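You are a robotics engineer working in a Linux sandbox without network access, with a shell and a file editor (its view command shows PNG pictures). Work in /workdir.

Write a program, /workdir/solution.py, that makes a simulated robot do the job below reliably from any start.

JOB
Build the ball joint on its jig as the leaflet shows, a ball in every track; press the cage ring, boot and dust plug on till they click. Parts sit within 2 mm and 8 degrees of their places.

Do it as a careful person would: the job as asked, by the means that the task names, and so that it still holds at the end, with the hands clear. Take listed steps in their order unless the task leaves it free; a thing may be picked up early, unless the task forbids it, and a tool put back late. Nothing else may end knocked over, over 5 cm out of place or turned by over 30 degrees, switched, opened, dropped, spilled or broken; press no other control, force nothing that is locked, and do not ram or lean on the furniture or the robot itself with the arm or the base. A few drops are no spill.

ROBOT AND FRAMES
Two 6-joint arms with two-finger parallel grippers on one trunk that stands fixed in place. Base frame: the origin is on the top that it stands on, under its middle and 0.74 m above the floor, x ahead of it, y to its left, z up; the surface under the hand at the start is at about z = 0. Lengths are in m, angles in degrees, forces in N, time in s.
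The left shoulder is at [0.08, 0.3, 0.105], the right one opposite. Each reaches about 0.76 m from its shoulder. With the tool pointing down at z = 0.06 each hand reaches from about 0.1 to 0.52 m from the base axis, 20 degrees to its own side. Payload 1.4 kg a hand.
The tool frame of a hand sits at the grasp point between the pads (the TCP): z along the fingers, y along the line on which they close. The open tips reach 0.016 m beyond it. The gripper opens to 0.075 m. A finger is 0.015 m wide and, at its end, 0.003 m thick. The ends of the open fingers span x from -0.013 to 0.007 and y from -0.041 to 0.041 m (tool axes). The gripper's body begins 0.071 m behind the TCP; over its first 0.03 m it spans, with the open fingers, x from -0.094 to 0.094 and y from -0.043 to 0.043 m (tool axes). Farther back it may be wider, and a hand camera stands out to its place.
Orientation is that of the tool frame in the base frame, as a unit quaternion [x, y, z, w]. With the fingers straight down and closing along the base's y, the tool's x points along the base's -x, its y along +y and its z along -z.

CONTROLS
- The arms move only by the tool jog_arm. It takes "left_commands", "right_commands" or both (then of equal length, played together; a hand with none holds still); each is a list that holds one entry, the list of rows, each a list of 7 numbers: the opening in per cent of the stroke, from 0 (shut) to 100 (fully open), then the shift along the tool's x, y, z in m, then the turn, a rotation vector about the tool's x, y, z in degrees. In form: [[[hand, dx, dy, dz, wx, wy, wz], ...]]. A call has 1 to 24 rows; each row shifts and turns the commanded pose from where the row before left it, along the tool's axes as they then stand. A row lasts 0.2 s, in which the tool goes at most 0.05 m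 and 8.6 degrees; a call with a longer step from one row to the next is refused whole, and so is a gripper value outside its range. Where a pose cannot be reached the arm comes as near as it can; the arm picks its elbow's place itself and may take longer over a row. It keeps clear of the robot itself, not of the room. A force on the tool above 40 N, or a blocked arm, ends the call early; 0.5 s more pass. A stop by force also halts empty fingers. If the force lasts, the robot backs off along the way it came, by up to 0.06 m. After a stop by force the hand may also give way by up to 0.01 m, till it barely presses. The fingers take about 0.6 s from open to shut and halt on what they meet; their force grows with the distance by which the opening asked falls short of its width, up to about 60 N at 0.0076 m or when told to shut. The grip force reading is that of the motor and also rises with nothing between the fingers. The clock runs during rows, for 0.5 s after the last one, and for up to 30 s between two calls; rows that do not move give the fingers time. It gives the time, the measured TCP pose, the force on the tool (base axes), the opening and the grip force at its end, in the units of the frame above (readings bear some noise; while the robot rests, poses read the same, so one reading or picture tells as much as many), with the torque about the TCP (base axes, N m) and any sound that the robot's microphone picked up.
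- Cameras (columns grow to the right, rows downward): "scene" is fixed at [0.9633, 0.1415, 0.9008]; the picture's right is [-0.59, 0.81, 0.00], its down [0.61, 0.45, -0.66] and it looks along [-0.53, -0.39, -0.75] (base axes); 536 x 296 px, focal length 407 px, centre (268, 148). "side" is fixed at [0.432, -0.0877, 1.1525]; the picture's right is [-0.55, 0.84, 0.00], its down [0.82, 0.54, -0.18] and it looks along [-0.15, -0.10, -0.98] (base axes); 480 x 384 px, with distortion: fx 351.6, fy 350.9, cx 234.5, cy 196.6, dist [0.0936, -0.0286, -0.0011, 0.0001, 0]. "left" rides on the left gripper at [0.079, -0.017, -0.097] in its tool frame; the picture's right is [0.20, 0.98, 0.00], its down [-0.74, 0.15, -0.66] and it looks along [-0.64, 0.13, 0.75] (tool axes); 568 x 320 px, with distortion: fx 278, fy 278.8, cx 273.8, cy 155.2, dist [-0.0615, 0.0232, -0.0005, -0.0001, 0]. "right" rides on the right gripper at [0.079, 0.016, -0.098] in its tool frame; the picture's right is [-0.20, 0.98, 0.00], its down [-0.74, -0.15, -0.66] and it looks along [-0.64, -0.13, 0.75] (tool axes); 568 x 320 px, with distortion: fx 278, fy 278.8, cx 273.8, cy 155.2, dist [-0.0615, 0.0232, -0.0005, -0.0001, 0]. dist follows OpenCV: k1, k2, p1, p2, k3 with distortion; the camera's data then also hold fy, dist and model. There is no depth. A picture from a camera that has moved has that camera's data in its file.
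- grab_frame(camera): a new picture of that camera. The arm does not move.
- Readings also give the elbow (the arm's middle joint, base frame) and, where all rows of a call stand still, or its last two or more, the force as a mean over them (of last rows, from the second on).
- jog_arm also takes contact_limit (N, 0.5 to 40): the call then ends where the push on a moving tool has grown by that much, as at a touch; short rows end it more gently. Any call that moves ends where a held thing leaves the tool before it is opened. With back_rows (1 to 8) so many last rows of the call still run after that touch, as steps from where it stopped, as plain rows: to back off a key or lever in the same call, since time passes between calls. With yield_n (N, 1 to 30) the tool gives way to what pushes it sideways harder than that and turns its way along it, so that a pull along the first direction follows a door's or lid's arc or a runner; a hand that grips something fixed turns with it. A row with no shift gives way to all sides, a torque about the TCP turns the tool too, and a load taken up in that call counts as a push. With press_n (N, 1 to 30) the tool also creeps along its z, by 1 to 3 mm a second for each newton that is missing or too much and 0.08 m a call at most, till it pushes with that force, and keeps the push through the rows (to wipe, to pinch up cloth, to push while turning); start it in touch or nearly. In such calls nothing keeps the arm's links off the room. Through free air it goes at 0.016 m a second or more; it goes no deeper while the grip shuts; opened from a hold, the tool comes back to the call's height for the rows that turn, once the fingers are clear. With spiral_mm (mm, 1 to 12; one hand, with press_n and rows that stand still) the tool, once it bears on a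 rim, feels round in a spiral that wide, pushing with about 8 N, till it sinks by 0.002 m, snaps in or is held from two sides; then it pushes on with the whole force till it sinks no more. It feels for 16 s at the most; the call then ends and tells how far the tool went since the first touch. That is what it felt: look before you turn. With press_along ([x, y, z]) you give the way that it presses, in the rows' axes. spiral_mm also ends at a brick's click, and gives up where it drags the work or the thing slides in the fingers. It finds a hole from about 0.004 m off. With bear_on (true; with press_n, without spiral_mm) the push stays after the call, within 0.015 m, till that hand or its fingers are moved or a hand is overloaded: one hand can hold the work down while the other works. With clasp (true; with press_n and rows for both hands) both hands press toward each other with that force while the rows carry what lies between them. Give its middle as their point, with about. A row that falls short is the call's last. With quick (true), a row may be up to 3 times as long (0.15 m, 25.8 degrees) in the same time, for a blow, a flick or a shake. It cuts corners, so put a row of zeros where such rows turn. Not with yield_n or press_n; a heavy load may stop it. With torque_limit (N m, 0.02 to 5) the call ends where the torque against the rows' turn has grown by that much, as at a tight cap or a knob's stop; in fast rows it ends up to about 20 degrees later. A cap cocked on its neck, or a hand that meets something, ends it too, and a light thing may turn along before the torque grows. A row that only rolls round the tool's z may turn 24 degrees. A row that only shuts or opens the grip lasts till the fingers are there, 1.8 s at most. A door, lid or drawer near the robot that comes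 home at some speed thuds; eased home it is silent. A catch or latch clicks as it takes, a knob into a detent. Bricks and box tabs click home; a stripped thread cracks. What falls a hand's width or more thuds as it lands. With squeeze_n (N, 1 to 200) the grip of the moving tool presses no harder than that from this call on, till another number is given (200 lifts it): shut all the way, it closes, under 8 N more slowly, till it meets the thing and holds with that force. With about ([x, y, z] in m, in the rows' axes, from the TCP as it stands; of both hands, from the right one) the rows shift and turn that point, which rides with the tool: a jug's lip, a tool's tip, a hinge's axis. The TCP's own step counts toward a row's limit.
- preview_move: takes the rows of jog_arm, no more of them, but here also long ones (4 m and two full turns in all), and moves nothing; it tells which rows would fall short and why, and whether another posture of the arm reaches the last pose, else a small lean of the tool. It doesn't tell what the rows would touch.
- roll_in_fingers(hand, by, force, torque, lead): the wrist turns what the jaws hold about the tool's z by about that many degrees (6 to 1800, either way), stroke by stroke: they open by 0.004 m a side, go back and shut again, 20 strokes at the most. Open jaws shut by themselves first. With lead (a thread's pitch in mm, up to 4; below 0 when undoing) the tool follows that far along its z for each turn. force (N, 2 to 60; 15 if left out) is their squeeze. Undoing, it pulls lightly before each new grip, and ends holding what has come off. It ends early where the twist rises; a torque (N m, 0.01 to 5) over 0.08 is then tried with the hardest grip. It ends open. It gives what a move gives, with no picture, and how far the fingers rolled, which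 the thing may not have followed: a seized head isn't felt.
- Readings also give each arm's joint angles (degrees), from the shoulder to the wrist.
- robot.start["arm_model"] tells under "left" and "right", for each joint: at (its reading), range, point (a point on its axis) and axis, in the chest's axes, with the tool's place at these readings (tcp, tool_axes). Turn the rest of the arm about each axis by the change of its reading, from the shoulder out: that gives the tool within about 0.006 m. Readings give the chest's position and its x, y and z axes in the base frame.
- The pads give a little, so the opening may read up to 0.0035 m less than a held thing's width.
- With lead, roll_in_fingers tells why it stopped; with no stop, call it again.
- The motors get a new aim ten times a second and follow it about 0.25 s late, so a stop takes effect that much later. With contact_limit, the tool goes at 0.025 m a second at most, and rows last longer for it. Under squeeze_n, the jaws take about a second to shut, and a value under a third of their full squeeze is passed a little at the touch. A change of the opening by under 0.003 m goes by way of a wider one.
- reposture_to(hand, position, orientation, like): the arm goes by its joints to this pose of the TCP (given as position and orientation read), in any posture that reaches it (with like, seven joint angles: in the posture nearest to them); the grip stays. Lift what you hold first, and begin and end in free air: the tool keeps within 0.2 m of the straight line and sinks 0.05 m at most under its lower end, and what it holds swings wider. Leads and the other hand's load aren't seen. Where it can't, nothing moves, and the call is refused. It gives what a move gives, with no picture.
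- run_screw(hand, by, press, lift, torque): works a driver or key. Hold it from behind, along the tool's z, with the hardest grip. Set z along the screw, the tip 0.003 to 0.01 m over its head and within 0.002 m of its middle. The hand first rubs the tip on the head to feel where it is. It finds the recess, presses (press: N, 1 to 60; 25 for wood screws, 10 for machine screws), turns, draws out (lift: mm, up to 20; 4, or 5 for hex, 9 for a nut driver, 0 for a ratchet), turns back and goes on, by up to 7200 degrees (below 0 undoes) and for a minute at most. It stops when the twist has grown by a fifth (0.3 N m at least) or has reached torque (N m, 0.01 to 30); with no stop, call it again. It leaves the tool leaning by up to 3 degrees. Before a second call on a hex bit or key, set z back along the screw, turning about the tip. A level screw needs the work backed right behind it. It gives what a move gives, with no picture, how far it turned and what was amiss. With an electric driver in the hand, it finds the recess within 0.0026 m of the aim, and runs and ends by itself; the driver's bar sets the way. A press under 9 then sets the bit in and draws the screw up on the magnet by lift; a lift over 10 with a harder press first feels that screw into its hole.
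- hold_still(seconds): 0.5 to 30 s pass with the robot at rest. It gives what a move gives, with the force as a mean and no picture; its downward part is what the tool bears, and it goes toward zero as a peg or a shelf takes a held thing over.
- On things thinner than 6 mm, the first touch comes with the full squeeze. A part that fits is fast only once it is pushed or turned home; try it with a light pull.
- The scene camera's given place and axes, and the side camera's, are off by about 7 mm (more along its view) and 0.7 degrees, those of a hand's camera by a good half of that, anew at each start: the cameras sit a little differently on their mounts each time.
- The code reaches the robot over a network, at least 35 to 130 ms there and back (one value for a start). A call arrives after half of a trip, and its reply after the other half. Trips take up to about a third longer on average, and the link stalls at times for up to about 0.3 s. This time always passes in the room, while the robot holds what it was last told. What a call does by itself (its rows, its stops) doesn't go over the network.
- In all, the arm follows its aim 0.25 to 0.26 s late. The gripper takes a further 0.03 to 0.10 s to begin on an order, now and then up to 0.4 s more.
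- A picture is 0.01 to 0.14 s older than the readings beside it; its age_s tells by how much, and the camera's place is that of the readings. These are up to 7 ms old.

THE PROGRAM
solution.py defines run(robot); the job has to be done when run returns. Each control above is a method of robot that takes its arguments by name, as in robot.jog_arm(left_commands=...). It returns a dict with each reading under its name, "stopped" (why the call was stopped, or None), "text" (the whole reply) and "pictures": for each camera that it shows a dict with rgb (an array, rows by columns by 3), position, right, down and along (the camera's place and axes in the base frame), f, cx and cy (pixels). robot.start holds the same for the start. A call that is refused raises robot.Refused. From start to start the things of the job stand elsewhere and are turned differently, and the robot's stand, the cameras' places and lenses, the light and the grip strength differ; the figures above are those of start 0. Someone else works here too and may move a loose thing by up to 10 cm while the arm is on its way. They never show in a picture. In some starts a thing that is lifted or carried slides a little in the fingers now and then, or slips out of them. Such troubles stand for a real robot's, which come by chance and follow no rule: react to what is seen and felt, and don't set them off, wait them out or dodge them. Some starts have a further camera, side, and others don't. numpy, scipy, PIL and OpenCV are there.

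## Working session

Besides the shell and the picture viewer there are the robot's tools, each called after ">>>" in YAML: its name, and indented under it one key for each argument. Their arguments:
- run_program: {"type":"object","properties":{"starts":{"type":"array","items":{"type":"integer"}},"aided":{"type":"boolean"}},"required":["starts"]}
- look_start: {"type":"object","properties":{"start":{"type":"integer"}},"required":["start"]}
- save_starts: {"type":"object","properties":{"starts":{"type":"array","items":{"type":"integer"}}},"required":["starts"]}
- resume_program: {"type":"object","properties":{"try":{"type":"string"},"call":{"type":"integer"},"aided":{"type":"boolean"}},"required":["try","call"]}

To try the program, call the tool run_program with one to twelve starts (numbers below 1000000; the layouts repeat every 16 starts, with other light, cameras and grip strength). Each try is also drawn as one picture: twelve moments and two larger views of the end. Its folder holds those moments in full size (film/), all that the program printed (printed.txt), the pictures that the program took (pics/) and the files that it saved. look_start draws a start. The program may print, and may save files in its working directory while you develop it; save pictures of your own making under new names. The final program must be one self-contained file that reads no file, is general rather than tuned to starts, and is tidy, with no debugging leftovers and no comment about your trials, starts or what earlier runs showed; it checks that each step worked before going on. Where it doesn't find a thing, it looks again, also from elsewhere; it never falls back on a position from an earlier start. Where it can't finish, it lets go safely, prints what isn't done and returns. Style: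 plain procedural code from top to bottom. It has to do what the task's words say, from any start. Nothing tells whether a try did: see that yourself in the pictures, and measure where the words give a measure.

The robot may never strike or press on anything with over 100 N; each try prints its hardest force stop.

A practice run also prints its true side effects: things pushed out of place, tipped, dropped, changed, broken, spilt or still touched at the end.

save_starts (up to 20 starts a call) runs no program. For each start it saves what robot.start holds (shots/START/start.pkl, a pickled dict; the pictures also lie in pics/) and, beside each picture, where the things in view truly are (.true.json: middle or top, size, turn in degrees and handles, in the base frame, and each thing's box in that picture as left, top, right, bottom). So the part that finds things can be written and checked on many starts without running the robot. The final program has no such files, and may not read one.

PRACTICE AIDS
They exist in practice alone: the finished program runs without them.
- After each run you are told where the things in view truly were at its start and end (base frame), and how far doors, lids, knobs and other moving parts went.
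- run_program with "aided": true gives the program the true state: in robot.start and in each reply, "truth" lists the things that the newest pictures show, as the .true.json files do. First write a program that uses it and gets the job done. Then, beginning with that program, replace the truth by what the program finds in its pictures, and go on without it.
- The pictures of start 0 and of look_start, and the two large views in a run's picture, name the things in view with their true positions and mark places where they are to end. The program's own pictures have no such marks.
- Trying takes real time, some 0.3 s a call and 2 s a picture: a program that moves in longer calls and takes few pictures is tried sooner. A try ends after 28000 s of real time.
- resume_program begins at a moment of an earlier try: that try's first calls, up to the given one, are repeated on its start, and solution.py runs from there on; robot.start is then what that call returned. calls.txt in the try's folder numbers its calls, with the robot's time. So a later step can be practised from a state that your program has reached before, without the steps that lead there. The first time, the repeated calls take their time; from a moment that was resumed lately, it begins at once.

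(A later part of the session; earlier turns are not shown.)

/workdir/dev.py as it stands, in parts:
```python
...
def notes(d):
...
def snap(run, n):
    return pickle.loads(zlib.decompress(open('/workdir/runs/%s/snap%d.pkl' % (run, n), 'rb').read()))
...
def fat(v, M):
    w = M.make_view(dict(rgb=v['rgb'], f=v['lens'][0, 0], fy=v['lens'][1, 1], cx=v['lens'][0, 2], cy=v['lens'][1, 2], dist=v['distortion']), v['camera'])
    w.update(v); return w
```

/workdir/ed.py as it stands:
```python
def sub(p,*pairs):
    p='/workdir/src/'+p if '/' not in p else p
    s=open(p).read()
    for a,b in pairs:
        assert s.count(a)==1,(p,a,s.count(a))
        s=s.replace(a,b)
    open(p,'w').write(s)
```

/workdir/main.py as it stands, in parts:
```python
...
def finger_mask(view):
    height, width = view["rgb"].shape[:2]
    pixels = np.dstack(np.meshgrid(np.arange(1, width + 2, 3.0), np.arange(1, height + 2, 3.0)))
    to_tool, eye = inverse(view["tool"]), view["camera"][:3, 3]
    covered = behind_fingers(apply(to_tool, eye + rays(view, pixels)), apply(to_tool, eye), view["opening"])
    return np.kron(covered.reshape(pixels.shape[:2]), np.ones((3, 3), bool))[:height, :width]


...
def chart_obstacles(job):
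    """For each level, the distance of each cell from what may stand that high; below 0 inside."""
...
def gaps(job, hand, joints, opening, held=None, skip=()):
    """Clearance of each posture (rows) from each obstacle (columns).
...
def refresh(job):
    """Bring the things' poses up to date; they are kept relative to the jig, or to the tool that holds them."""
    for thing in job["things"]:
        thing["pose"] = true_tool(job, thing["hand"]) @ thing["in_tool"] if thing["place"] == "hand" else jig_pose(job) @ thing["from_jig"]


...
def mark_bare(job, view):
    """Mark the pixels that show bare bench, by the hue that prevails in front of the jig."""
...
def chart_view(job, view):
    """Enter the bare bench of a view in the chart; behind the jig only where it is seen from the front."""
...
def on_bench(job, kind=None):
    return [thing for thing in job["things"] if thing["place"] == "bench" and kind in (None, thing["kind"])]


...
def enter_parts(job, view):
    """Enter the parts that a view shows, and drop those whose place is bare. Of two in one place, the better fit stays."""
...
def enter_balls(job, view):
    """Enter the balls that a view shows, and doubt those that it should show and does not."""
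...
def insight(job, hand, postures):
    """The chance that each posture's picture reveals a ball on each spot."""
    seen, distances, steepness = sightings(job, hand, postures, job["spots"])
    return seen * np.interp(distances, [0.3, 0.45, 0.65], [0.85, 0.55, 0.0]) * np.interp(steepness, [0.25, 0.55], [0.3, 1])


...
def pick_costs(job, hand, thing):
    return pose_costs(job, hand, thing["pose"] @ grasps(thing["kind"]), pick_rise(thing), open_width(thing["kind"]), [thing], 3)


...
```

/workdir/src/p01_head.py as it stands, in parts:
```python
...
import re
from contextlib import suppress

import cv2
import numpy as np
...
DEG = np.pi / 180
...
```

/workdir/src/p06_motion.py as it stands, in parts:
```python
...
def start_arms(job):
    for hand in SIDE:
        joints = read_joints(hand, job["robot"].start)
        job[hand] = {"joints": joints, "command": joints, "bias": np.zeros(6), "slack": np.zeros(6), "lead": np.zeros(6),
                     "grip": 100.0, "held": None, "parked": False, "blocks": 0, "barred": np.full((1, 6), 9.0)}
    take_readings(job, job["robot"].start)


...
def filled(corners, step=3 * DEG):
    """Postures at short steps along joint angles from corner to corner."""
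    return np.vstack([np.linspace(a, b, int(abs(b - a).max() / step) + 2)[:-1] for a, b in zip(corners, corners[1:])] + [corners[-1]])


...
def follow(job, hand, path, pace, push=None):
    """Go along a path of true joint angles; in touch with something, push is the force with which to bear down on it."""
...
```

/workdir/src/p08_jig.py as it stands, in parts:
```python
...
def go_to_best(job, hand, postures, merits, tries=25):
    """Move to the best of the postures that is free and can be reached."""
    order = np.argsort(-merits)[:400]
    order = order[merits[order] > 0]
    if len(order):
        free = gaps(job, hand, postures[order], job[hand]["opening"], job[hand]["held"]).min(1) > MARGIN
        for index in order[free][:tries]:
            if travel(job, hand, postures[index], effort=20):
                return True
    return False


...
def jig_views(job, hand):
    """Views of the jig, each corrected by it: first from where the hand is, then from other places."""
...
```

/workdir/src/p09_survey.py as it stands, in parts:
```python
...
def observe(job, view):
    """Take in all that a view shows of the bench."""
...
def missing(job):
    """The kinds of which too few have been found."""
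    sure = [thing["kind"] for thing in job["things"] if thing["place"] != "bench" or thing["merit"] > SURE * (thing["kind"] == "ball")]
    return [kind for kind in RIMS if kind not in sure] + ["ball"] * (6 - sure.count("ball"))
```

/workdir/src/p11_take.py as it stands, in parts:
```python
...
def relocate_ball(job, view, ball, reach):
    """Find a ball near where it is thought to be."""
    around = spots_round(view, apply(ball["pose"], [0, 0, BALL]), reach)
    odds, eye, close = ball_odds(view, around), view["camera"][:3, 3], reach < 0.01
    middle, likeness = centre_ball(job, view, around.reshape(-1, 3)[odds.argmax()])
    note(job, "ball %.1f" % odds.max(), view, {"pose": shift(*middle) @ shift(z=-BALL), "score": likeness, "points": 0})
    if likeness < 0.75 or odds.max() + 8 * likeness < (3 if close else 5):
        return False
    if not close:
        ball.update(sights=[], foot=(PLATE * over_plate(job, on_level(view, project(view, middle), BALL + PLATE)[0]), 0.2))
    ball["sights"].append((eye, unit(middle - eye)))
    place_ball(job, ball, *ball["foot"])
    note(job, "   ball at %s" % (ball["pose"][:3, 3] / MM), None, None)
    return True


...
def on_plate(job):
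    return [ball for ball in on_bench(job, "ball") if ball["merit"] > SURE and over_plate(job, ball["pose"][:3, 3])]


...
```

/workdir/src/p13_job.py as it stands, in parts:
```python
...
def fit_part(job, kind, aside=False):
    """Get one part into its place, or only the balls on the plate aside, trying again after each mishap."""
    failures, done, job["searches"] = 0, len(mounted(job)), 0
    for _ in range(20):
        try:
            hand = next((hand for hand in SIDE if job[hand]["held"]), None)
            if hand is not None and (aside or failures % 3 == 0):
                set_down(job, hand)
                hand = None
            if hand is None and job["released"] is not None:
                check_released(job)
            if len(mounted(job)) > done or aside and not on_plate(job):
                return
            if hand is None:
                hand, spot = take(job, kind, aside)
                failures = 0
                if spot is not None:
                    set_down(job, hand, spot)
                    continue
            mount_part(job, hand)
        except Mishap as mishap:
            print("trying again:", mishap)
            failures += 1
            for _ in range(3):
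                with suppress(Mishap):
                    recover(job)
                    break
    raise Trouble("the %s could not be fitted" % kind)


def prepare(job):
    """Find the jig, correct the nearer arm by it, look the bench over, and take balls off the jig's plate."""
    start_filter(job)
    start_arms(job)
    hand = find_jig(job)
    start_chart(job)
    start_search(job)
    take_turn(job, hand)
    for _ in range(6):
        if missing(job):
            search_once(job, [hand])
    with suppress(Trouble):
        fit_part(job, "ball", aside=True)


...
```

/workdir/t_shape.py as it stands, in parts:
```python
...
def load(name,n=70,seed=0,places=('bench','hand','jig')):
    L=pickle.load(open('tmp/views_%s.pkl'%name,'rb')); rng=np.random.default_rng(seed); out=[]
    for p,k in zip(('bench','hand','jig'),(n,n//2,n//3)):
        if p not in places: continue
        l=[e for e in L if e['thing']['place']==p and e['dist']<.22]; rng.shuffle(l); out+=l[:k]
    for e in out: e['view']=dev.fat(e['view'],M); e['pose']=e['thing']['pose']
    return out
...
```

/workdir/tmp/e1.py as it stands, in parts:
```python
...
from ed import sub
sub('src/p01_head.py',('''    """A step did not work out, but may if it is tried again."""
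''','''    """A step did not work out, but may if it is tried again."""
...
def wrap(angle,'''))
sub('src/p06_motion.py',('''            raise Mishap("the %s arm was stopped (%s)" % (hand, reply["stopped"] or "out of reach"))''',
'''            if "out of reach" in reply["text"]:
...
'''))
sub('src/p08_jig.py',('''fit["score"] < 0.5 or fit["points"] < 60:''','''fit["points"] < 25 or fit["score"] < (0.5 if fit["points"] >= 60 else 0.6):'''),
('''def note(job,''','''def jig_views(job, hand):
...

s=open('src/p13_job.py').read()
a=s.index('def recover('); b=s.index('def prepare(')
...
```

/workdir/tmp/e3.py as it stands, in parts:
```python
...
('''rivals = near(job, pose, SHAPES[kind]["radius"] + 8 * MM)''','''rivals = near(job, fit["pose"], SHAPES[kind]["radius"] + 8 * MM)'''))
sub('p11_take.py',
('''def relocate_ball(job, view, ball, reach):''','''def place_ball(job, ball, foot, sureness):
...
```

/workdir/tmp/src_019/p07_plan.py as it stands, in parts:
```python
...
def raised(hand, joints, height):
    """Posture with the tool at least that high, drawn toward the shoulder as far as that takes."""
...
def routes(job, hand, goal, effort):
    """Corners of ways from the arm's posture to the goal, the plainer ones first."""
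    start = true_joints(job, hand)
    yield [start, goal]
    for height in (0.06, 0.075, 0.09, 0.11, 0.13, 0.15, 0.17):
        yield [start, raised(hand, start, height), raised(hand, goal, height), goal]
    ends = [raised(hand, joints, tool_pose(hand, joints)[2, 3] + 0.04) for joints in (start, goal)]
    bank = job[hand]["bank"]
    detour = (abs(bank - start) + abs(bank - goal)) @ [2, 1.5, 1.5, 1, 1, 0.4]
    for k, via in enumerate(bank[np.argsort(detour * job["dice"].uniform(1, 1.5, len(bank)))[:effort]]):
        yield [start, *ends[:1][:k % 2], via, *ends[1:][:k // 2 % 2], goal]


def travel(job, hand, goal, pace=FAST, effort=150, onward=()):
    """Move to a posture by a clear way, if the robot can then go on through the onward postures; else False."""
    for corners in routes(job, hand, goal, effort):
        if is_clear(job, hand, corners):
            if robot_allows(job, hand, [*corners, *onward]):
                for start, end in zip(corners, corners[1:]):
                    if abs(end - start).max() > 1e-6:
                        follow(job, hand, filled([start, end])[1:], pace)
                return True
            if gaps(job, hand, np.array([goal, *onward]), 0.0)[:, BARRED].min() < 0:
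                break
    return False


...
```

```bash
cd /workdir && cut -c1-230 runs/024_start110/out.txt | head -48; cat show.py showb.py; python3 show.py 024_start110 16
```

```text
7 #0 recognise 0.79 0.84 567 [ 232.48 -172.81    4.38] y-18.8 t1.7 
7 #1 jig 0.84 567 [ 232.48 -172.82    4.39] y-18.8 t1.7 
10 #2 jig 0.84 570 [ 225.81 -173.52   -3.33] y-19.0 t0.9 
13 #3 jig 0.85 567 [ 215.05 -176.31   -2.07] y-15.4 t0.8 
16 #4 jig 0.65 551 [ 212.8  -176.67    0.39] y-15.2 t0.5 
20 #5 jig 0.83 422 [ 210.63 -181.94   -2.15] y-15.5 t0.6 
24 #6 jig 0.79 547 [ 214.94 -180.47    0.69] y-15.7 t0.3 
24 #7 observe cage293,-53:0.02 b253,-282:0.25 b461,-294:0.25 b425,-352:0.20 b468,-243:0.17 b183,-219:0.08 
24 #8 observe b253,-283:0.50 b461,-294:0.25 b425,-352:0.20 b468,-243:0.17 b182,-219:0.27 race354,-122:0.03 ring292,-50:0.25 boot164,-359:0.30 plug343,-221:0.18 b304,-359:0.01 
24 #9 observe b253,-283:0.50 b461,-294:0.25 b425,-352:0.20 b468,-243:0.17 b183,-219:0.40 ring292,-50:0.25 boot164,-359:0.30 b304,-359:0.01 race-3,-154:0.16 race356,-122:0.05 plug344,-221:0.19 
24 #10 observe b253,-283:0.50 b461,-294:0.25 b425,-352:0.20 b468,-243:0.17 b183,-219:0.40 ring292,-50:0.25 boot164,-359:0.30 b304,-359:0.01 race-3,-154:0.16 plug344,-221:0.19 race352,-123:0.13 
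24 #11 observe b253,-283:0.50 b461,-294:0.25 b428,-352:0.45 b468,-243:0.17 b183,-219:0.50 ring292,-50:0.25 boot164,-359:0.30 race-3,-154:0.16 plug344,-221:0.19 race352,-123:0.13 b341,-550:0.20 b578,-376:0.05 
28 #12 observe b250,-282:0.50 b461,-292:0.50 b428,-352:0.45 b465,-241:0.42 b183,-218:0.50 ring292,-50:0.25 boot164,-359:0.30 race-3,-154:0.16 race352,-123:0.13 b341,-550:0.20 b578,-376:0.05 cage98,36:0.13 plug345,-219:0.24 
32 #13 observe b250,-283:0.50 b462,-291:0.50 b428,-352:0.45 b468,-239:0.50 b183,-218:0.50 ring292,-50:0.25 boot164,-359:0.30 race-3,-154:0.16 b341,-550:0.20 b578,-376:0.05 cage98,36:0.13 plug345,-219:0.24 race354,-123:0.31 b80,-38
36 #14 observe b250,-283:0.50 b462,-291:0.50 b428,-352:0.45 b471,-241:0.50 b184,-220:0.50 ring292,-50:0.25 boot164,-359:0.30 race-3,-154:0.16 b345,-552:0.45 b578,-376:0.05 cage98,36:0.13 plug345,-219:0.24 race354,-123:0.31 
40 #15 observe b250,-283:0.50 b462,-291:0.50 b428,-352:0.45 b471,-241:0.50 b184,-222:0.50 ring292,-50:0.25 boot164,-359:0.30 race-3,-154:0.16 b345,-552:0.45 b578,-376:0.05 cage98,36:0.13 plug345,-219:0.24 race354,-123:0.31 
45 #16 ball 0.6 0.66 0 [ 182.65 -220.1    11.81] y0.0 t0.0 TRUE c [ 191. -214.   18.] d [-8.35 -6.1   1.31] yaw -17.0 tilt 0
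45 #17 observe b249,-283:0.50 b462,-291:0.50 b428,-352:0.45 b471,-241:0.50 ring292,-50:0.25 boot164,-359:0.30 race-3,-154:0.16 b345,-552:0.45 b578,-376:0.05 cage98,36:0.13 plug345,-219:0.24 race354,-123:0.31 b184,-217:0.06 
trying again: the ball is not where it was seen
missing ['ball']
SNAP 46 outer race clock 410
52 #18 outer race 0.67 385 [  -3.6  -153.02    1.91] y2.9 t0.8 TRUE c [   5. -149.   13.] d [-8.44 -4.11  1.91] yaw 3.0 tilt 0
54 #19 outer race 0.63 371 [  -2.16 -154.85    0.94] y2.7 t0.5 TRUE c [   5. -149.   13.] d [-7.06 -5.87  0.94] yaw 3.0 tilt 0
56 #20 outer race 0.69 346 [  -1.94 -154.86    0.76] y3.0 t0.3 TRUE c [   5. -149.   13.] d [-6.88 -5.85  0.76] yaw 3.0 tilt 0
59     shut on outer race 11.8 tips 9.5 
trying again: the outer race is not between the fingers
the outer race is not in its place
69 #21 observe b249,-283:0.50 b462,-291:0.50 b428,-352:0.45 b471,-241:0.50 ring293,-50:0.25 boot164,-359:0.30 b345,-552:0.45 b578,-376:0.05 cage98,36:0.13 plug345,-219:0.24 race354,-123:0.31 b183,-218:0.23 race-4,-151:0.26 b34,-21
74 #22 outer race 0.67 384 [  -5.96 -151.81    0.72] y4.6 t0.2 TRUE c [   3. -147.   13.] d [-8.94 -4.77  0.72] yaw 5.0 tilt 0
76 #23 outer race 0.63 373 [  -4.94 -151.6     1.18] y4.1 t0.5 TRUE c [   3. -147.   13.] d [-7.84 -4.64  1.18] yaw 5.0 tilt 0
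78 #24 outer race 0.69 347 [  -3.34 -152.14    0.59] y4.0 t0.2 TRUE c [   3. -147.   13.] d [-6.3  -5.15  0.59] yaw 5.0 tilt 0
79     shut on outer race 11.8 tips 8.8 
81 #25 held outer race 0.72 319 [  -3.06 -152.39   15.3 ] y3.3 t0.4 TRUE c [   3. -147.   27.] d [-6.   -5.44  1.3 ] yaw 4.0 tilt 0
88 #26 held outer race 0.72 319 [ 211.93 -180.65   58.2 ] y-15.2 t0.1 TRUE c [ 221. -174.   72.] d [-9.06 -6.62 -0.8 ] yaw -15.0 tilt 0
88 #27 jig 0.79 294 [ 212.36 -181.5    -0.57] y-15.6 t0.5 
95 #28 held outer race 0.78 318 [ 215.43 -181.25   28.37] y-15.2 t0.3 TRUE c [ 224. -176.   41.] d [-8.63 -5.23  0.37] yaw -15.0 tilt 0
95 #29 jig 0.77 269 [ 213.15 -179.96    0.76] y-15.4 t0.4 
95  off [-2.37  0.55 27.67] 0.3 tilt 0.6 
102 #30 held outer race 0.78 318 [ 215.13 -180.85   28.06] y-15.4 t0.3 TRUE c [ 223. -174.   41.] d [-7.94 -6.84  0.06] yaw -15.0 tilt 0
102 #31 jig 0.79 271 [ 213.65 -180.86   -0.17] y-15.5 t0.1 
102  off [-1.35 -0.39 28.21] 0.1 tilt 0.4 
107 #32 held outer race 0.78 319 [ 214.59 -181.13   28.1 ] y-15.3 t0.2 TRUE c [ 223. -175.   41.] d [-8.46 -6.12  0.1 ] yaw -15.0 tilt 0
107 #33 jig 0.79 270 [ 213.56 -181.18   -0.06] y-15.4 t0.1 
107  off [-0.91 -0.26 28.19] 0.1 tilt 0.3 
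109 #34 held outer race 0.71 318 [ 213.54 -180.57   20.09] y-15.5 t0.2 TRUE c [ 221. -174.   33.] d [-7.41 -6.56  0.09] yaw -15.0 tilt 0
109 #35 jig 0.78 262 [ 213.84 -180.7    -0.25] y-15.4 t0.1 
109  down [ 0.38 -0.07 20.32] -0.0 tilt 0.1 of 19.0  
113 #36 jig 0.71 640 [ 212.96 -182.06   -0.34] y-15.4 t0.3 
"""show.py RUN ids... : overlay montage of notes (crop with c=)"""
import sys,pickle,glob,cv2,numpy as np,main as M,dev
d=glob.glob('/workdir/runs/%s*'%sys.argv[1])[0]; N=dev.notes(d); ims=[]; o=dict(a.split('=') for a in sys.argv[2:] if '=' in a)
for a in [a for a in sys.argv[2:] if '=' not in a]:
    what,v,fit=N[int(a.rstrip('r'))]; im=dev.overlay(v,what,None if a.endswith('r') else fit,M)
    if 'full' not in o:
        c=(M.project(v,M.apply(v['tool'],[0,0,.03]))*2); c=np.array([1136,640])-c; r=int(o.get('r',200)); im=cv2.getRectSubPix(im,(2*r,2*r),(float(c[0]),float(c[1])))
        im=cv2.resize(im,(int(o.get('s',400)),)*2,interpolation=cv2.INTER_AREA if 2*r>int(o.get('s',400)) else cv2.INTER_CUBIC)
    else: im=cv2.resize(im,None,fx=float(o['full']),fy=float(o['full']),interpolation=cv2.INTER_AREA)
    cv2.putText(im,a+' '+what[:22],(3,14),0,.5,(255,255,0),1); ims.append(im)
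n=int(o.get('n',4 if 'full' not in o else 2)); n=min(n,len(ims)); ims+=[ims[0]*0]*(-len(ims)%n)
cv2.imwrite('/workdir/tmp/m1.png',np.vstack([np.hstack(ims[i:i+n]) for i in range(0,len(ims),n)])[...,::-1])
"""showb.py RUN:id ... crops round ball fits"""
import sys,pickle,glob,cv2,numpy as np,main as M,dev
from main import *
def crop(v,poses,label,Z=5,R=28):
    c=project(v,apply(poses[0],[0,0,BALL])); im=cv2.getRectSubPix(v['rgb'],(2*R+1,2*R+1),(float(c[0]),float(c[1])))
    im=np.clip((im-im.mean())*1.6+128,0,255).astype(np.uint8)
    im=cv2.resize(im,None,fx=Z,fy=Z,interpolation=cv2.INTER_CUBIC)
    for pose,col in zip(poses,((255,0,0),(0,255,0),(0,0,255))):
        e=outline('ball',apply(inverse(pose),v['camera'][:3,3]))
        for p in project(v,apply(pose,e[::2,:3])): cv2.circle(im,tuple(int(x) for x in np.round((p-c+R+.5)*Z-.5)),1,col,-1)
    im=im[::-1,::-1].copy(); cv2.putText(im,label,(3,12),0,.4,(255,255,0),1); return im
def save(ims,n=6):
    ims=ims+[ims[0]*0]*(-len(ims)%n); cv2.imwrite('/workdir/tmp/m1.png',np.vstack([np.hstack(ims[i:i+n]) for i in range(0,len(ims),n)])[...,::-1])
if __name__=='__main__':
    ims=[]
    for a in sys.argv[1:]:
        r,ids=a.split(':'); N=dev.notes(r)
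        for i in ids.split(','):
            w,v,f=N[int(i)]; ims.append(crop(v,[f['pose']],'%s %s %.2f'%(i,w,f['score'])))
    save(ims)
```

View /workdir/tmp/m1.png

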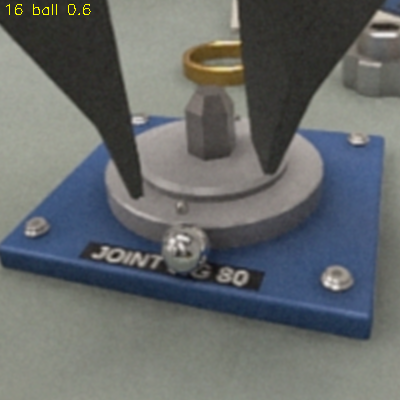

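```bash
cd /workdir && cat > /tmp/e.py <<'E'
from ed import sub
sub('p07_plan.py',('''    ends = [raised(hand, joints, tool_pose''','''    trail = job[hand]["trail"][::-1][:10]
    for count in range(2, len(trail) + 1 if effort else 0):
        yield [start, *trail[:count], goal]
    ends = [raised(hand, joints, tool_pose'''),
('''    """Corners of ways from the arm's posture to the goal, the plainer ones first."""''','''    """Corners of ways from the arm's posture to the goal: straight, raised, back the way it came, or by a detour."""'''),
('''                        follow(job, hand, filled([start, end])[1:], pace)
''','''                        follow(job, hand, filled([start, end])[1:], pace)
                job[hand]["trail"] += corners
'''))
sub('p06_motion.py',('''"barred": np.full((1, 6), 9.0)}''','''"barred": np.full((1, 6), 9.0), "trail": []}'''))
sub('p08_jig.py',('''    """Move to the best of the postures that is free and can be reached."""
    order''','''    """Move to the best of the postures that is free, is not behind the trunk and can be reached."""
    merits = merits * (postures[:, 0] < 100 * DEG)
    order'''))
sub('p11_take.py',('''    if likeness < 0.75 or''','''    by_label = (abs(ball["from_jig"][:2, 3] - [-0.05, 0]) < [0.018, 0.04]).all()
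    if likeness < (0.5 if by_label else 0.75) or'''))
sub('p13_job.py',('''    with suppress(Trouble):
        fit_part(job, "ball", aside=True)
''','''    for _ in range(3):
        if on_plate(job):
            with suppress(Trouble):
                fit_part(job, "ball", aside=True)
            for view in islice(jig_views(job, hand), 1, 3) if "ball" in missing(job) and not job[hand]["parked"] else ():
                observe(job, view)
'''))
sub('p01_head.py',('from contextlib import suppress\n','from contextlib import suppress\nfrom itertools import islice\n'))
E
PYTHONPATH=. python3 /tmp/e.py && ./build.sh && cat dev.py | head -80; cat src/p04*.py
```

```text
"""Development helpers: logging proxy and truth access."""
import pickle, time, sys, zlib, numpy as np
np.set_printoptions(suppress=True, precision=2, linewidth=220)
class Proxy:
    def __init__(s, robot):
        s.robot, s.start, s.Refused, s.log, s.truth = robot, robot.start, robot.Refused, [], robot.start.get('truth')
    def __getattr__(s, name):
        f = getattr(s.robot, name)
        def call(**kw):
            r = f(**kw)
            s.log.append((name, kw, {k: v for k, v in r.items() if k not in ('arm_model', 'pictures')}))
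            if r.get('truth') is not None: s.truth = r['truth']
            return r
        return call
    def save(s, name='log.pkl', extra=None):
        pickle.dump(dict(start=s.start, log=s.log, extra=extra), open(name, 'wb'))
def notes(d):
    import glob
    if not d.startswith('/') and not d.startswith('runs'): d = glob.glob('/workdir/runs/%s' % d)[0]
    f = open(d + '/notes.pkl', 'rb'); out = []
    try:
        while True:
            x = pickle.load(f)
            if isinstance(x, list): return x
            out.append(x)
    except Exception: return out
def snap(run, n):
    return pickle.loads(zlib.decompress(open('/workdir/runs/%s/snap%d.pkl' % (run, n), 'rb').read()))
def overlay(view, what, fit, M):
    import cv2
    im = view['rgb'].copy(); k = 2
    im = cv2.resize((255 * (im / 255.) ** .8).astype('uint8'), None, fx=k, fy=k, interpolation=cv2.INTER_CUBIC)
    if fit is not None and 'edges' in fit:
        for q in (M.project(view, M.apply(fit['pose'], fit['edges'][:, :3])) + .5) * k - .5:
            cv2.circle(im, (int(q[0] * 8), int(q[1] * 8)), 6, (255, 0, 0), -1, cv2.LINE_AA, 3)
    return im[::-1, ::-1].copy()
def slim(view):
    return {k: v for k, v in view.items() if k not in ('tones', 'energy', 'grain')}
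def fat(v, M):
    w = M.make_view(dict(rgb=v['rgb'], f=v['lens'][0, 0], fy=v['lens'][1, 1], cx=v['lens'][0, 2], cy=v['lens'][1, 2], dist=v['distortion']), v['camera'])
    w.update(v); return w
# ---------------------------------------------------------------- fitting shapes to pictures
#
# A view holds a picture, its lens and the camera's pose; a hand camera's view also holds the tool's
# pose and opening. A thing is a dict with a kind and a pose in the base frame.

def make_view(picture, camera=None):
    if camera is None:
        camera = shift(*picture["position"])
        camera[:3, :3] = Rotation.from_matrix(np.array([picture["right"], picture["down"], picture["along"]]).T).as_matrix()
    rgb = np.ascontiguousarray(picture["rgb"][..., :3])
    tones = np.sqrt(cv2.GaussianBlur(rgb.astype(np.float32), (0, 0), 0.6) + 8) * 16
    gx, gy = cv2.Sobel(tones, -1, 1, 0) / 8, cv2.Sobel(tones, -1, 0, 1) / 8
    energy = (gx * gx + gy * gy).sum(2)
    grain = np.dstack([(gx * gx - gy * gy).sum(2), 2 * (gx * gy).sum(2)]) / (energy + 16)[..., None]
    lens = np.array([[picture["f"], 0, picture["cx"]], [0, picture.get("fy", picture["f"]), picture["cy"]], [0, 0, 1]], float)
    return {"rgb": rgb, "tones": tones, "energy": energy, "grain": grain, "camera": camera, "lens": lens,
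            "distortion": np.array(picture.get("dist", np.zeros(5)), float), "fingers": np.zeros(rgb.shape[:2], bool)}


def project(view, points):
    """Pixels of points in the base frame; far outside the picture for those behind or beside the camera."""
    local = (np.asarray(points) - view["camera"][:3, 3]) @ view["camera"][:3, :3]
    depth = np.maximum(local[..., 2], 1e-3)
    x, y = np.clip(local[..., 0] / depth, -3, 3), np.clip(local[..., 1] / depth, -3, 3)
    k1, k2, p1, p2, k3 = view["distortion"]
    r2 = np.minimum(x * x + y * y, 1.8)
    gain = 1 + r2 * (k1 + r2 * (k2 + r2 * k3))
    u = x * gain + 2 * p1 * x * y + p2 * (r2 + 2 * x * x)
    v = y * gain + p1 * (r2 + 2 * y * y) + 2 * p2 * x * y
    return np.stack([u, v], -1) * view["lens"][[0, 1], [0, 1]] + view["lens"][:2, 2]


def rays(view, pixels):
    flat = cv2.undistortPoints(np.asarray(pixels, float).reshape(-1, 1, 2), view["lens"], view["distortion"])[:, 0]
    return unit(np.c_[flat, np.ones(len(flat))] @ view["camera"][:3, :3].T)


def on_level(view, pixels, z):
    """Where the pixels' rays meet the height z."""
    along, eye = rays(view, pixels), view["camera"][:3, 3]
    return eye + along * ((z - eye[2]) / np.minimum(along[:, 2], -1e-3))[:, None]


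def sample(image, pixels, smooth=cv2.INTER_LINEAR):
    """Values of an image at pixels given as a table or a grid; 0 outside."""
    grid = np.asarray(pixels, np.float32)
    if grid.ndim == 2:
        return sample(image, grid[:, None], smooth)[:, 0] if len(grid) else np.zeros((0,) + image.shape[2:])
    return cv2.remap(image, grid[..., 0], grid[..., 1], smooth)


def in_picture(view, pixels, border=3):
    return ((pixels >= border) & (pixels <= np.array(view["rgb"].shape[1::-1]) - 1 - border)).all(-1)


def behind_fingers(points, eye, opening, grow=1.2):
    """Which points, given like the eye in the tool frame, the gripper hides."""
    eye, span = eye / MM, (points - eye) / MM
    first = np.clip((14 - eye[0]) / np.minimum(span[:, 0], -1e-6), 0, 1)
    last = np.clip((16 + grow - eye[2]) / np.maximum(span[:, 2], 1e-6), first, 1)
    along = first[:, None] + (last - first)[:, None] * np.linspace(0, 1, 40)
    x, y, z = (eye[i] + along * span[:, i:i + 1] for i in range(3))
    out = abs(y) - opening / MM / 2
    finger = (out > -grow) & (out < np.interp(z, [-53, -10.8, 15.8], [25.5, 7.4, 2.6]) + grow) & (z < 15.9 + grow)
    finger &= (x < 6 + grow) & (x > -7.3 - 0.86 * (15.8 - z) - 1.5 * grow)
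    return (finger | (z < -56) & (x < 14.1) & (abs(y) < 78)).any(1)


def finger_mask(view):
    height, width = view["rgb"].shape[:2]
    pixels = np.dstack(np.meshgrid(np.arange(1, width + 2, 3.0), np.arange(1, height + 2, 3.0)))
    to_tool, eye = inverse(view["tool"]), view["camera"][:3, 3]
    covered = behind_fingers(apply(to_tool, eye + rays(view, pixels)), apply(to_tool, eye), view["opening"])
    return np.kron(covered.reshape(pixels.shape[:2]), np.ones((3, 3), bool))[:height, :width]


def behind_thing(points, eye, thing):
    """Which points a thing hides from the eye."""
    form, to_thing = SHAPES[thing["kind"]], inverse(thing["pose"])
    start = apply(to_thing, points)
    along = unit(apply(to_thing, eye) - start)
    to_middle = [0, 0, form["height"] / 2] - start
    nearest = (to_middle * along).sum(1)
    chord = form["radius"] ** 2 + form["height"] ** 2 / 4 - (to_middle ** 2).sum(1) + nearest ** 2
    half = np.sqrt(np.maximum(chord, 0))
    near = (chord > 0) & (nearest + half > 0)
    first = np.maximum(nearest - half, 1.5 * MM)[near, None]
    steps = first + ((nearest + half)[near, None] - first) * np.linspace(0, 1, 44) ** 1.4
    x, y, z = ((start[near, i:i + 1] + steps * along[near, i:i + 1]) / MM for i in range(3))
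    hidden = np.zeros(len(points), bool)
    hidden[near] = form["solid"](x, y, z).any(1)
    return hidden


def in_sight(view, points, things):
    """Which points lie in the picture and are hidden neither by the gripper nor by the things."""
    eye = view["camera"][:3, 3]
    seen = in_picture(view, project(view, points))
    if "tool" in view:
        to_tool = inverse(view["tool"])
        seen[seen] = ~behind_fingers(apply(to_tool, points[seen]), apply(to_tool, eye), view["opening"])
    for thing in things:
        seen[seen] = ~behind_thing(points[seen], eye, thing)
    return seen


def seen_edges(view, thing, others=(), fixed=()):
    """Visible edges of a thing and of those fixed to it, in the thing's frame."""
    eye, to_thing, found = view["camera"][:3, 3], inverse(thing["pose"]), []
    for member in [thing, *fixed]:
        edges = outline(member["kind"], apply(inverse(member["pose"]), eye))
        edges = edges[in_sight(view, apply(member["pose"], edges[:, :3]), [thing, *fixed, *others])]
        relative = to_thing @ member["pose"]
        found.append(np.c_[apply(relative, edges[:, :3]), edges[:, 3:] @ relative[:3, :3].T])
    return np.vstack(found)


def edge_pixels(view, pose, edges):
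    """Pixels of edge points and the edges' normals there."""
    pixels = project(view, apply(pose, edges[:, :3]))
    along = project(view, apply(pose, edges[:, :3] + 1e-4 * edges[:, 3:])) - pixels
    return pixels, along[:, ::-1] * [-1, 1] / (np.linalg.norm(along, axis=1, keepdims=True) + 1e-12)


def doubled(normals):
    return np.c_[normals[:, 0] ** 2 - normals[:, 1] ** 2, 2 * normals[:, 0] * normals[:, 1]].astype(np.float32)


def agreement(view, pose, edges):
    """How well the picture's edges follow the given ones: 1 at best, about 0 by chance."""
    pixels, normals = edge_pixels(view, pose, edges)
    return float((sample(view["grain"], pixels) * doubled(normals)).sum() / (len(edges) + 4))


def agreement_map(view, pose, edges, reach, grain=None):
    """The agreement for every shift in the picture by up to reach pixels."""
    pixels, normals = edge_pixels(view, pose, edges)
    low = np.floor(pixels.min(0)).astype(int) - 3
    size = np.ceil(pixels.max(0)).astype(int) + 4 - low
    stencil = np.zeros((size[1], size[0], 2), np.float32)
    cells = np.round(pixels).astype(int) - low
    np.add.at(stencil, (cells[:, 1], cells[:, 0]), doubled(normals))
    window = cv2.warpAffine(view["grain"] if grain is None else grain, np.c_[np.eye(2), reach - low].astype(float),
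                            tuple(int(v) for v in size + 2 * reach), flags=cv2.INTER_NEAREST)
    return cv2.matchTemplate(window, cv2.GaussianBlur(stencil, (0, 0), 0.9), cv2.TM_CCORR) / (len(edges) + 4)


def edge_offsets(view, pixels, normals, reach):
    """Distance along each normal to the nearest clear edge, and a weight for it."""
    steps = np.arange(-reach - 1, reach + 1.01, 0.5)
    across = pixels[:, None] + steps[None, :, None] * normals[:, None]
    sideways = (normals[:, ::-1] * [1, -1])[:, None]
    profile = sum(sample(view["tones"], across + k * sideways, cv2.INTER_CUBIC) for k in (-1, 0, 1)) / 3
    profile = profile ** 2 / (2 * profile.mean((1, 2), keepdims=True) + 1)
    slope = np.linalg.norm(profile[:, 2:] - profile[:, :-2], axis=2)
    before, here, after, steps = slope[:, :-2], slope[:, 1:-1], slope[:, 2:], steps[2:-2]
    merit = np.where((here >= before) & (here > after), np.sqrt(here) * np.exp(-(steps / reach) ** 2), 0)
    best = np.arange(len(pixels)), merit.argmax(1)
    fine = 0.25 * (before[best] - after[best]) / np.minimum(before[best] - 2 * here[best] + after[best], -1e-6)
    found = (merit[best] > 0) & in_picture(view, pixels, reach + 2)
    return np.where(found, steps[best[1]] + fine, 0), found * here[best] ** 2 / (here[best] ** 2 + 36)


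def pixel_slopes(view, pose, points):
    """Change of the points' pixels with a small step of the pose: (points, 2, 6)."""
    pixels = project(view, apply(pose, points))
    return np.stack([project(view, apply(pose @ step_to_pose(step), points)) - pixels for step in np.eye(6) * 1e-6], -1) * 1e6


def refine(view, pose, edges, guess, covariance, reaches=(3, 2.5, 2, 1.5, 1.5)):
    """Pull the pose onto the picture's edges. Also gives what the picture alone says: information and pull."""
    stiffness = np.linalg.inv(covariance)
    for reach in reaches:
        pixels, normals = edge_pixels(view, pose, edges)
        offsets, weights = edge_offsets(view, pixels, normals, reach)
        slopes = (pixel_slopes(view, pose, edges[:, :3]) * normals[:, :, None]).sum(1)
        weights = weights / 0.3 ** 2 * min(1.0, 60 / max(weights.sum(), 1))
        away, step = pose_to_step(inverse(guess) @ pose), np.zeros(6)
        for _ in range(5):
            robust = weights / (1 + ((offsets - slopes @ step) / (reach / 3.5)) ** 2)
            information, pull = slopes.T @ (robust[:, None] * slopes), slopes.T @ (robust * offsets)
            step = np.linalg.solve(information + stiffness, pull - stiffness @ away)
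        pose = pose @ step_to_pose(step)
    return pose, information, pull - information @ step


def locate(view, thing, covariance, others=(), fixed=(), variants=None):
    """Fit a thing near its pose, which is uncertain by the covariance (in the thing's own frame).

    The search also starts from each variant, a pose relative to the thing's. Gives the best fit with its
    score, or None if too little of the thing is in sight.
    """
    guess, form = thing["pose"], SHAPES[thing["kind"]]
    middle = np.array([[0, 0, form["height"] / 2]])
    grain = view["grain"] * ~view["fingers"][..., None] if thing.get("place") != "hand" else view["grain"]

    def edges_at(pose):
        carried = [dict(member, pose=pose @ inverse(guess) @ member["pose"]) for member in fixed]
        return seen_edges(view, dict(thing, pose=pose), others, carried)

    starts = []
    for variant in [np.eye(4)] if variants is None else variants:
        pose = guess @ variant
        edges = edges_at(pose)
        if len(edges) < 12:
            continue
        slopes = pixel_slopes(view, guess, middle)[0]
        scatter = slopes @ covariance @ slopes.T + 0.5 * np.eye(2)
        reach = int(np.clip(3 * np.sqrt(np.linalg.eigvalsh(scatter)[1]), 2, 110))
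        shifts = np.dstack(np.meshgrid(*[np.arange(-reach, reach + 1.0)] * 2))
        surprise = (shifts @ np.linalg.inv(scatter) * shifts).sum(2)
        merit = agreement_map(view, pose, edges, reach, grain) - 0.006 * surprise
        moved = shifts.reshape(-1, 2)[merit.argmax()]
        target, gain = project(view, apply(guess, middle))[0] + moved, covariance @ slopes.T @ np.linalg.inv(scatter)
        step = gain @ moved
        for _ in range(3):
            step = step + gain @ (target - project(view, apply(guess @ step_to_pose(step), middle))[0])
        starts.append((merit.max(), guess @ step_to_pose(step) @ variant, guess @ variant))
    best = None
    for _, pose, origin in sorted(starts, key=lambda start: -start[0])[:3]:
        for reaches in ((4, 3, 3), (2.5, 2, 1.5, 1.5)):
            edges = edges_at(pose)
            if len(edges) < 12:
                break
            to_origin = adjoint(inverse(origin) @ guess)
            pose, information, pull = refine(view, pose, edges, origin, to_origin @ covariance @ to_origin.T, reaches)
        else:
            fit = {"pose": pose, "information": information, "pull": pull, "edges": edges, "points": len(edges),
                   "score": agreement(view, pose, edges)}
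            if best is None or fit["score"] > best["score"]:
                best = fit
    return best


def adjoint(pose):
    """Matrix that carries a small step from a pose's own frame into its parent's."""
    matrix, (x, y, z) = np.kron(np.eye(2), pose[:3, :3]), pose[:3, 3]
    matrix[:3, 3:] = np.array([[0, -z, y], [z, 0, -x], [-y, x, 0]]) @ pose[:3, :3]
    return matrix


def headings(kind, step=6 * DEG):
    """Variants that try every heading in which a shape looks different."""
    period = SHAPES[kind]["period"]
    return list(turn("z", np.arange(-period / 2, period / 2 - 1e-6, step))) if period else None
```

```bash
cd /workdir && cat > t_mem.py <<'E'
import resource
R=lambda: resource.getrusage(0).ru_maxrss//1024
print('start',R())
import dev,main as M,numpy as np,tracemalloc,time
from main import *
print('import',R())
job=dev.snap('024_start110',46); hand='right'; refresh(job); print('snap',R())
import pickle
f=open('runs/024_start110/notes.pkl','rb')
for k in range(13): w,v,fit=pickle.load(f)
v=dev.fat(v,M); print('view',R())
tracemalloc.start()
def T(name,f):
    tracemalloc.reset_peak(); b=tracemalloc.get_traced_memory()[0]; t=time.time(); r=f(); print('%-14s peak %4d MB  %.2fs rss %d'%(name,(tracemalloc.get_traced_memory()[1]-b)/1e6,time.time()-t,R())); return r
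bank=job[hand]['bank']
T('mark_bare',lambda:mark_bare(job,v))
T('chart_view',lambda:chart_view(job,v))
T('chart_obst',lambda:chart_obstacles(job))
T('finger_mask',lambda:finger_mask(v))
T('enter_parts',lambda:enter_parts(job,v))
T('enter_balls',lambda:enter_balls(job,v))
T('gaps400',lambda:gaps(job,hand,bank[:400],0.003))
T('pick',lambda:pick_costs(job,hand,on_bench(job,'boot')[0]))
T('insight',lambda:insight(job,hand,bank))
print(len(job['spots']),len(bank))
E
python3 t_mem.py
```

```text
start 10
import 78
snap 114
view 114
mark_bare      peak   11 MB  0.01s rss 114
chart_view     peak   26 MB  0.02s rss 132
chart_obst     peak   19 MB  0.10s rss 133
finger_mask    peak   48 MB  0.04s rss 162
enter_parts    peak   56 MB  1.55s rss 171
enter_balls    peak   75 MB  0.27s rss 186
gaps400        peak   89 MB  0.11s rss 247
pick           peak   33 MB  0.07s rss 247
insight        peak  296 MB  0.34s rss 405
742 2493
```

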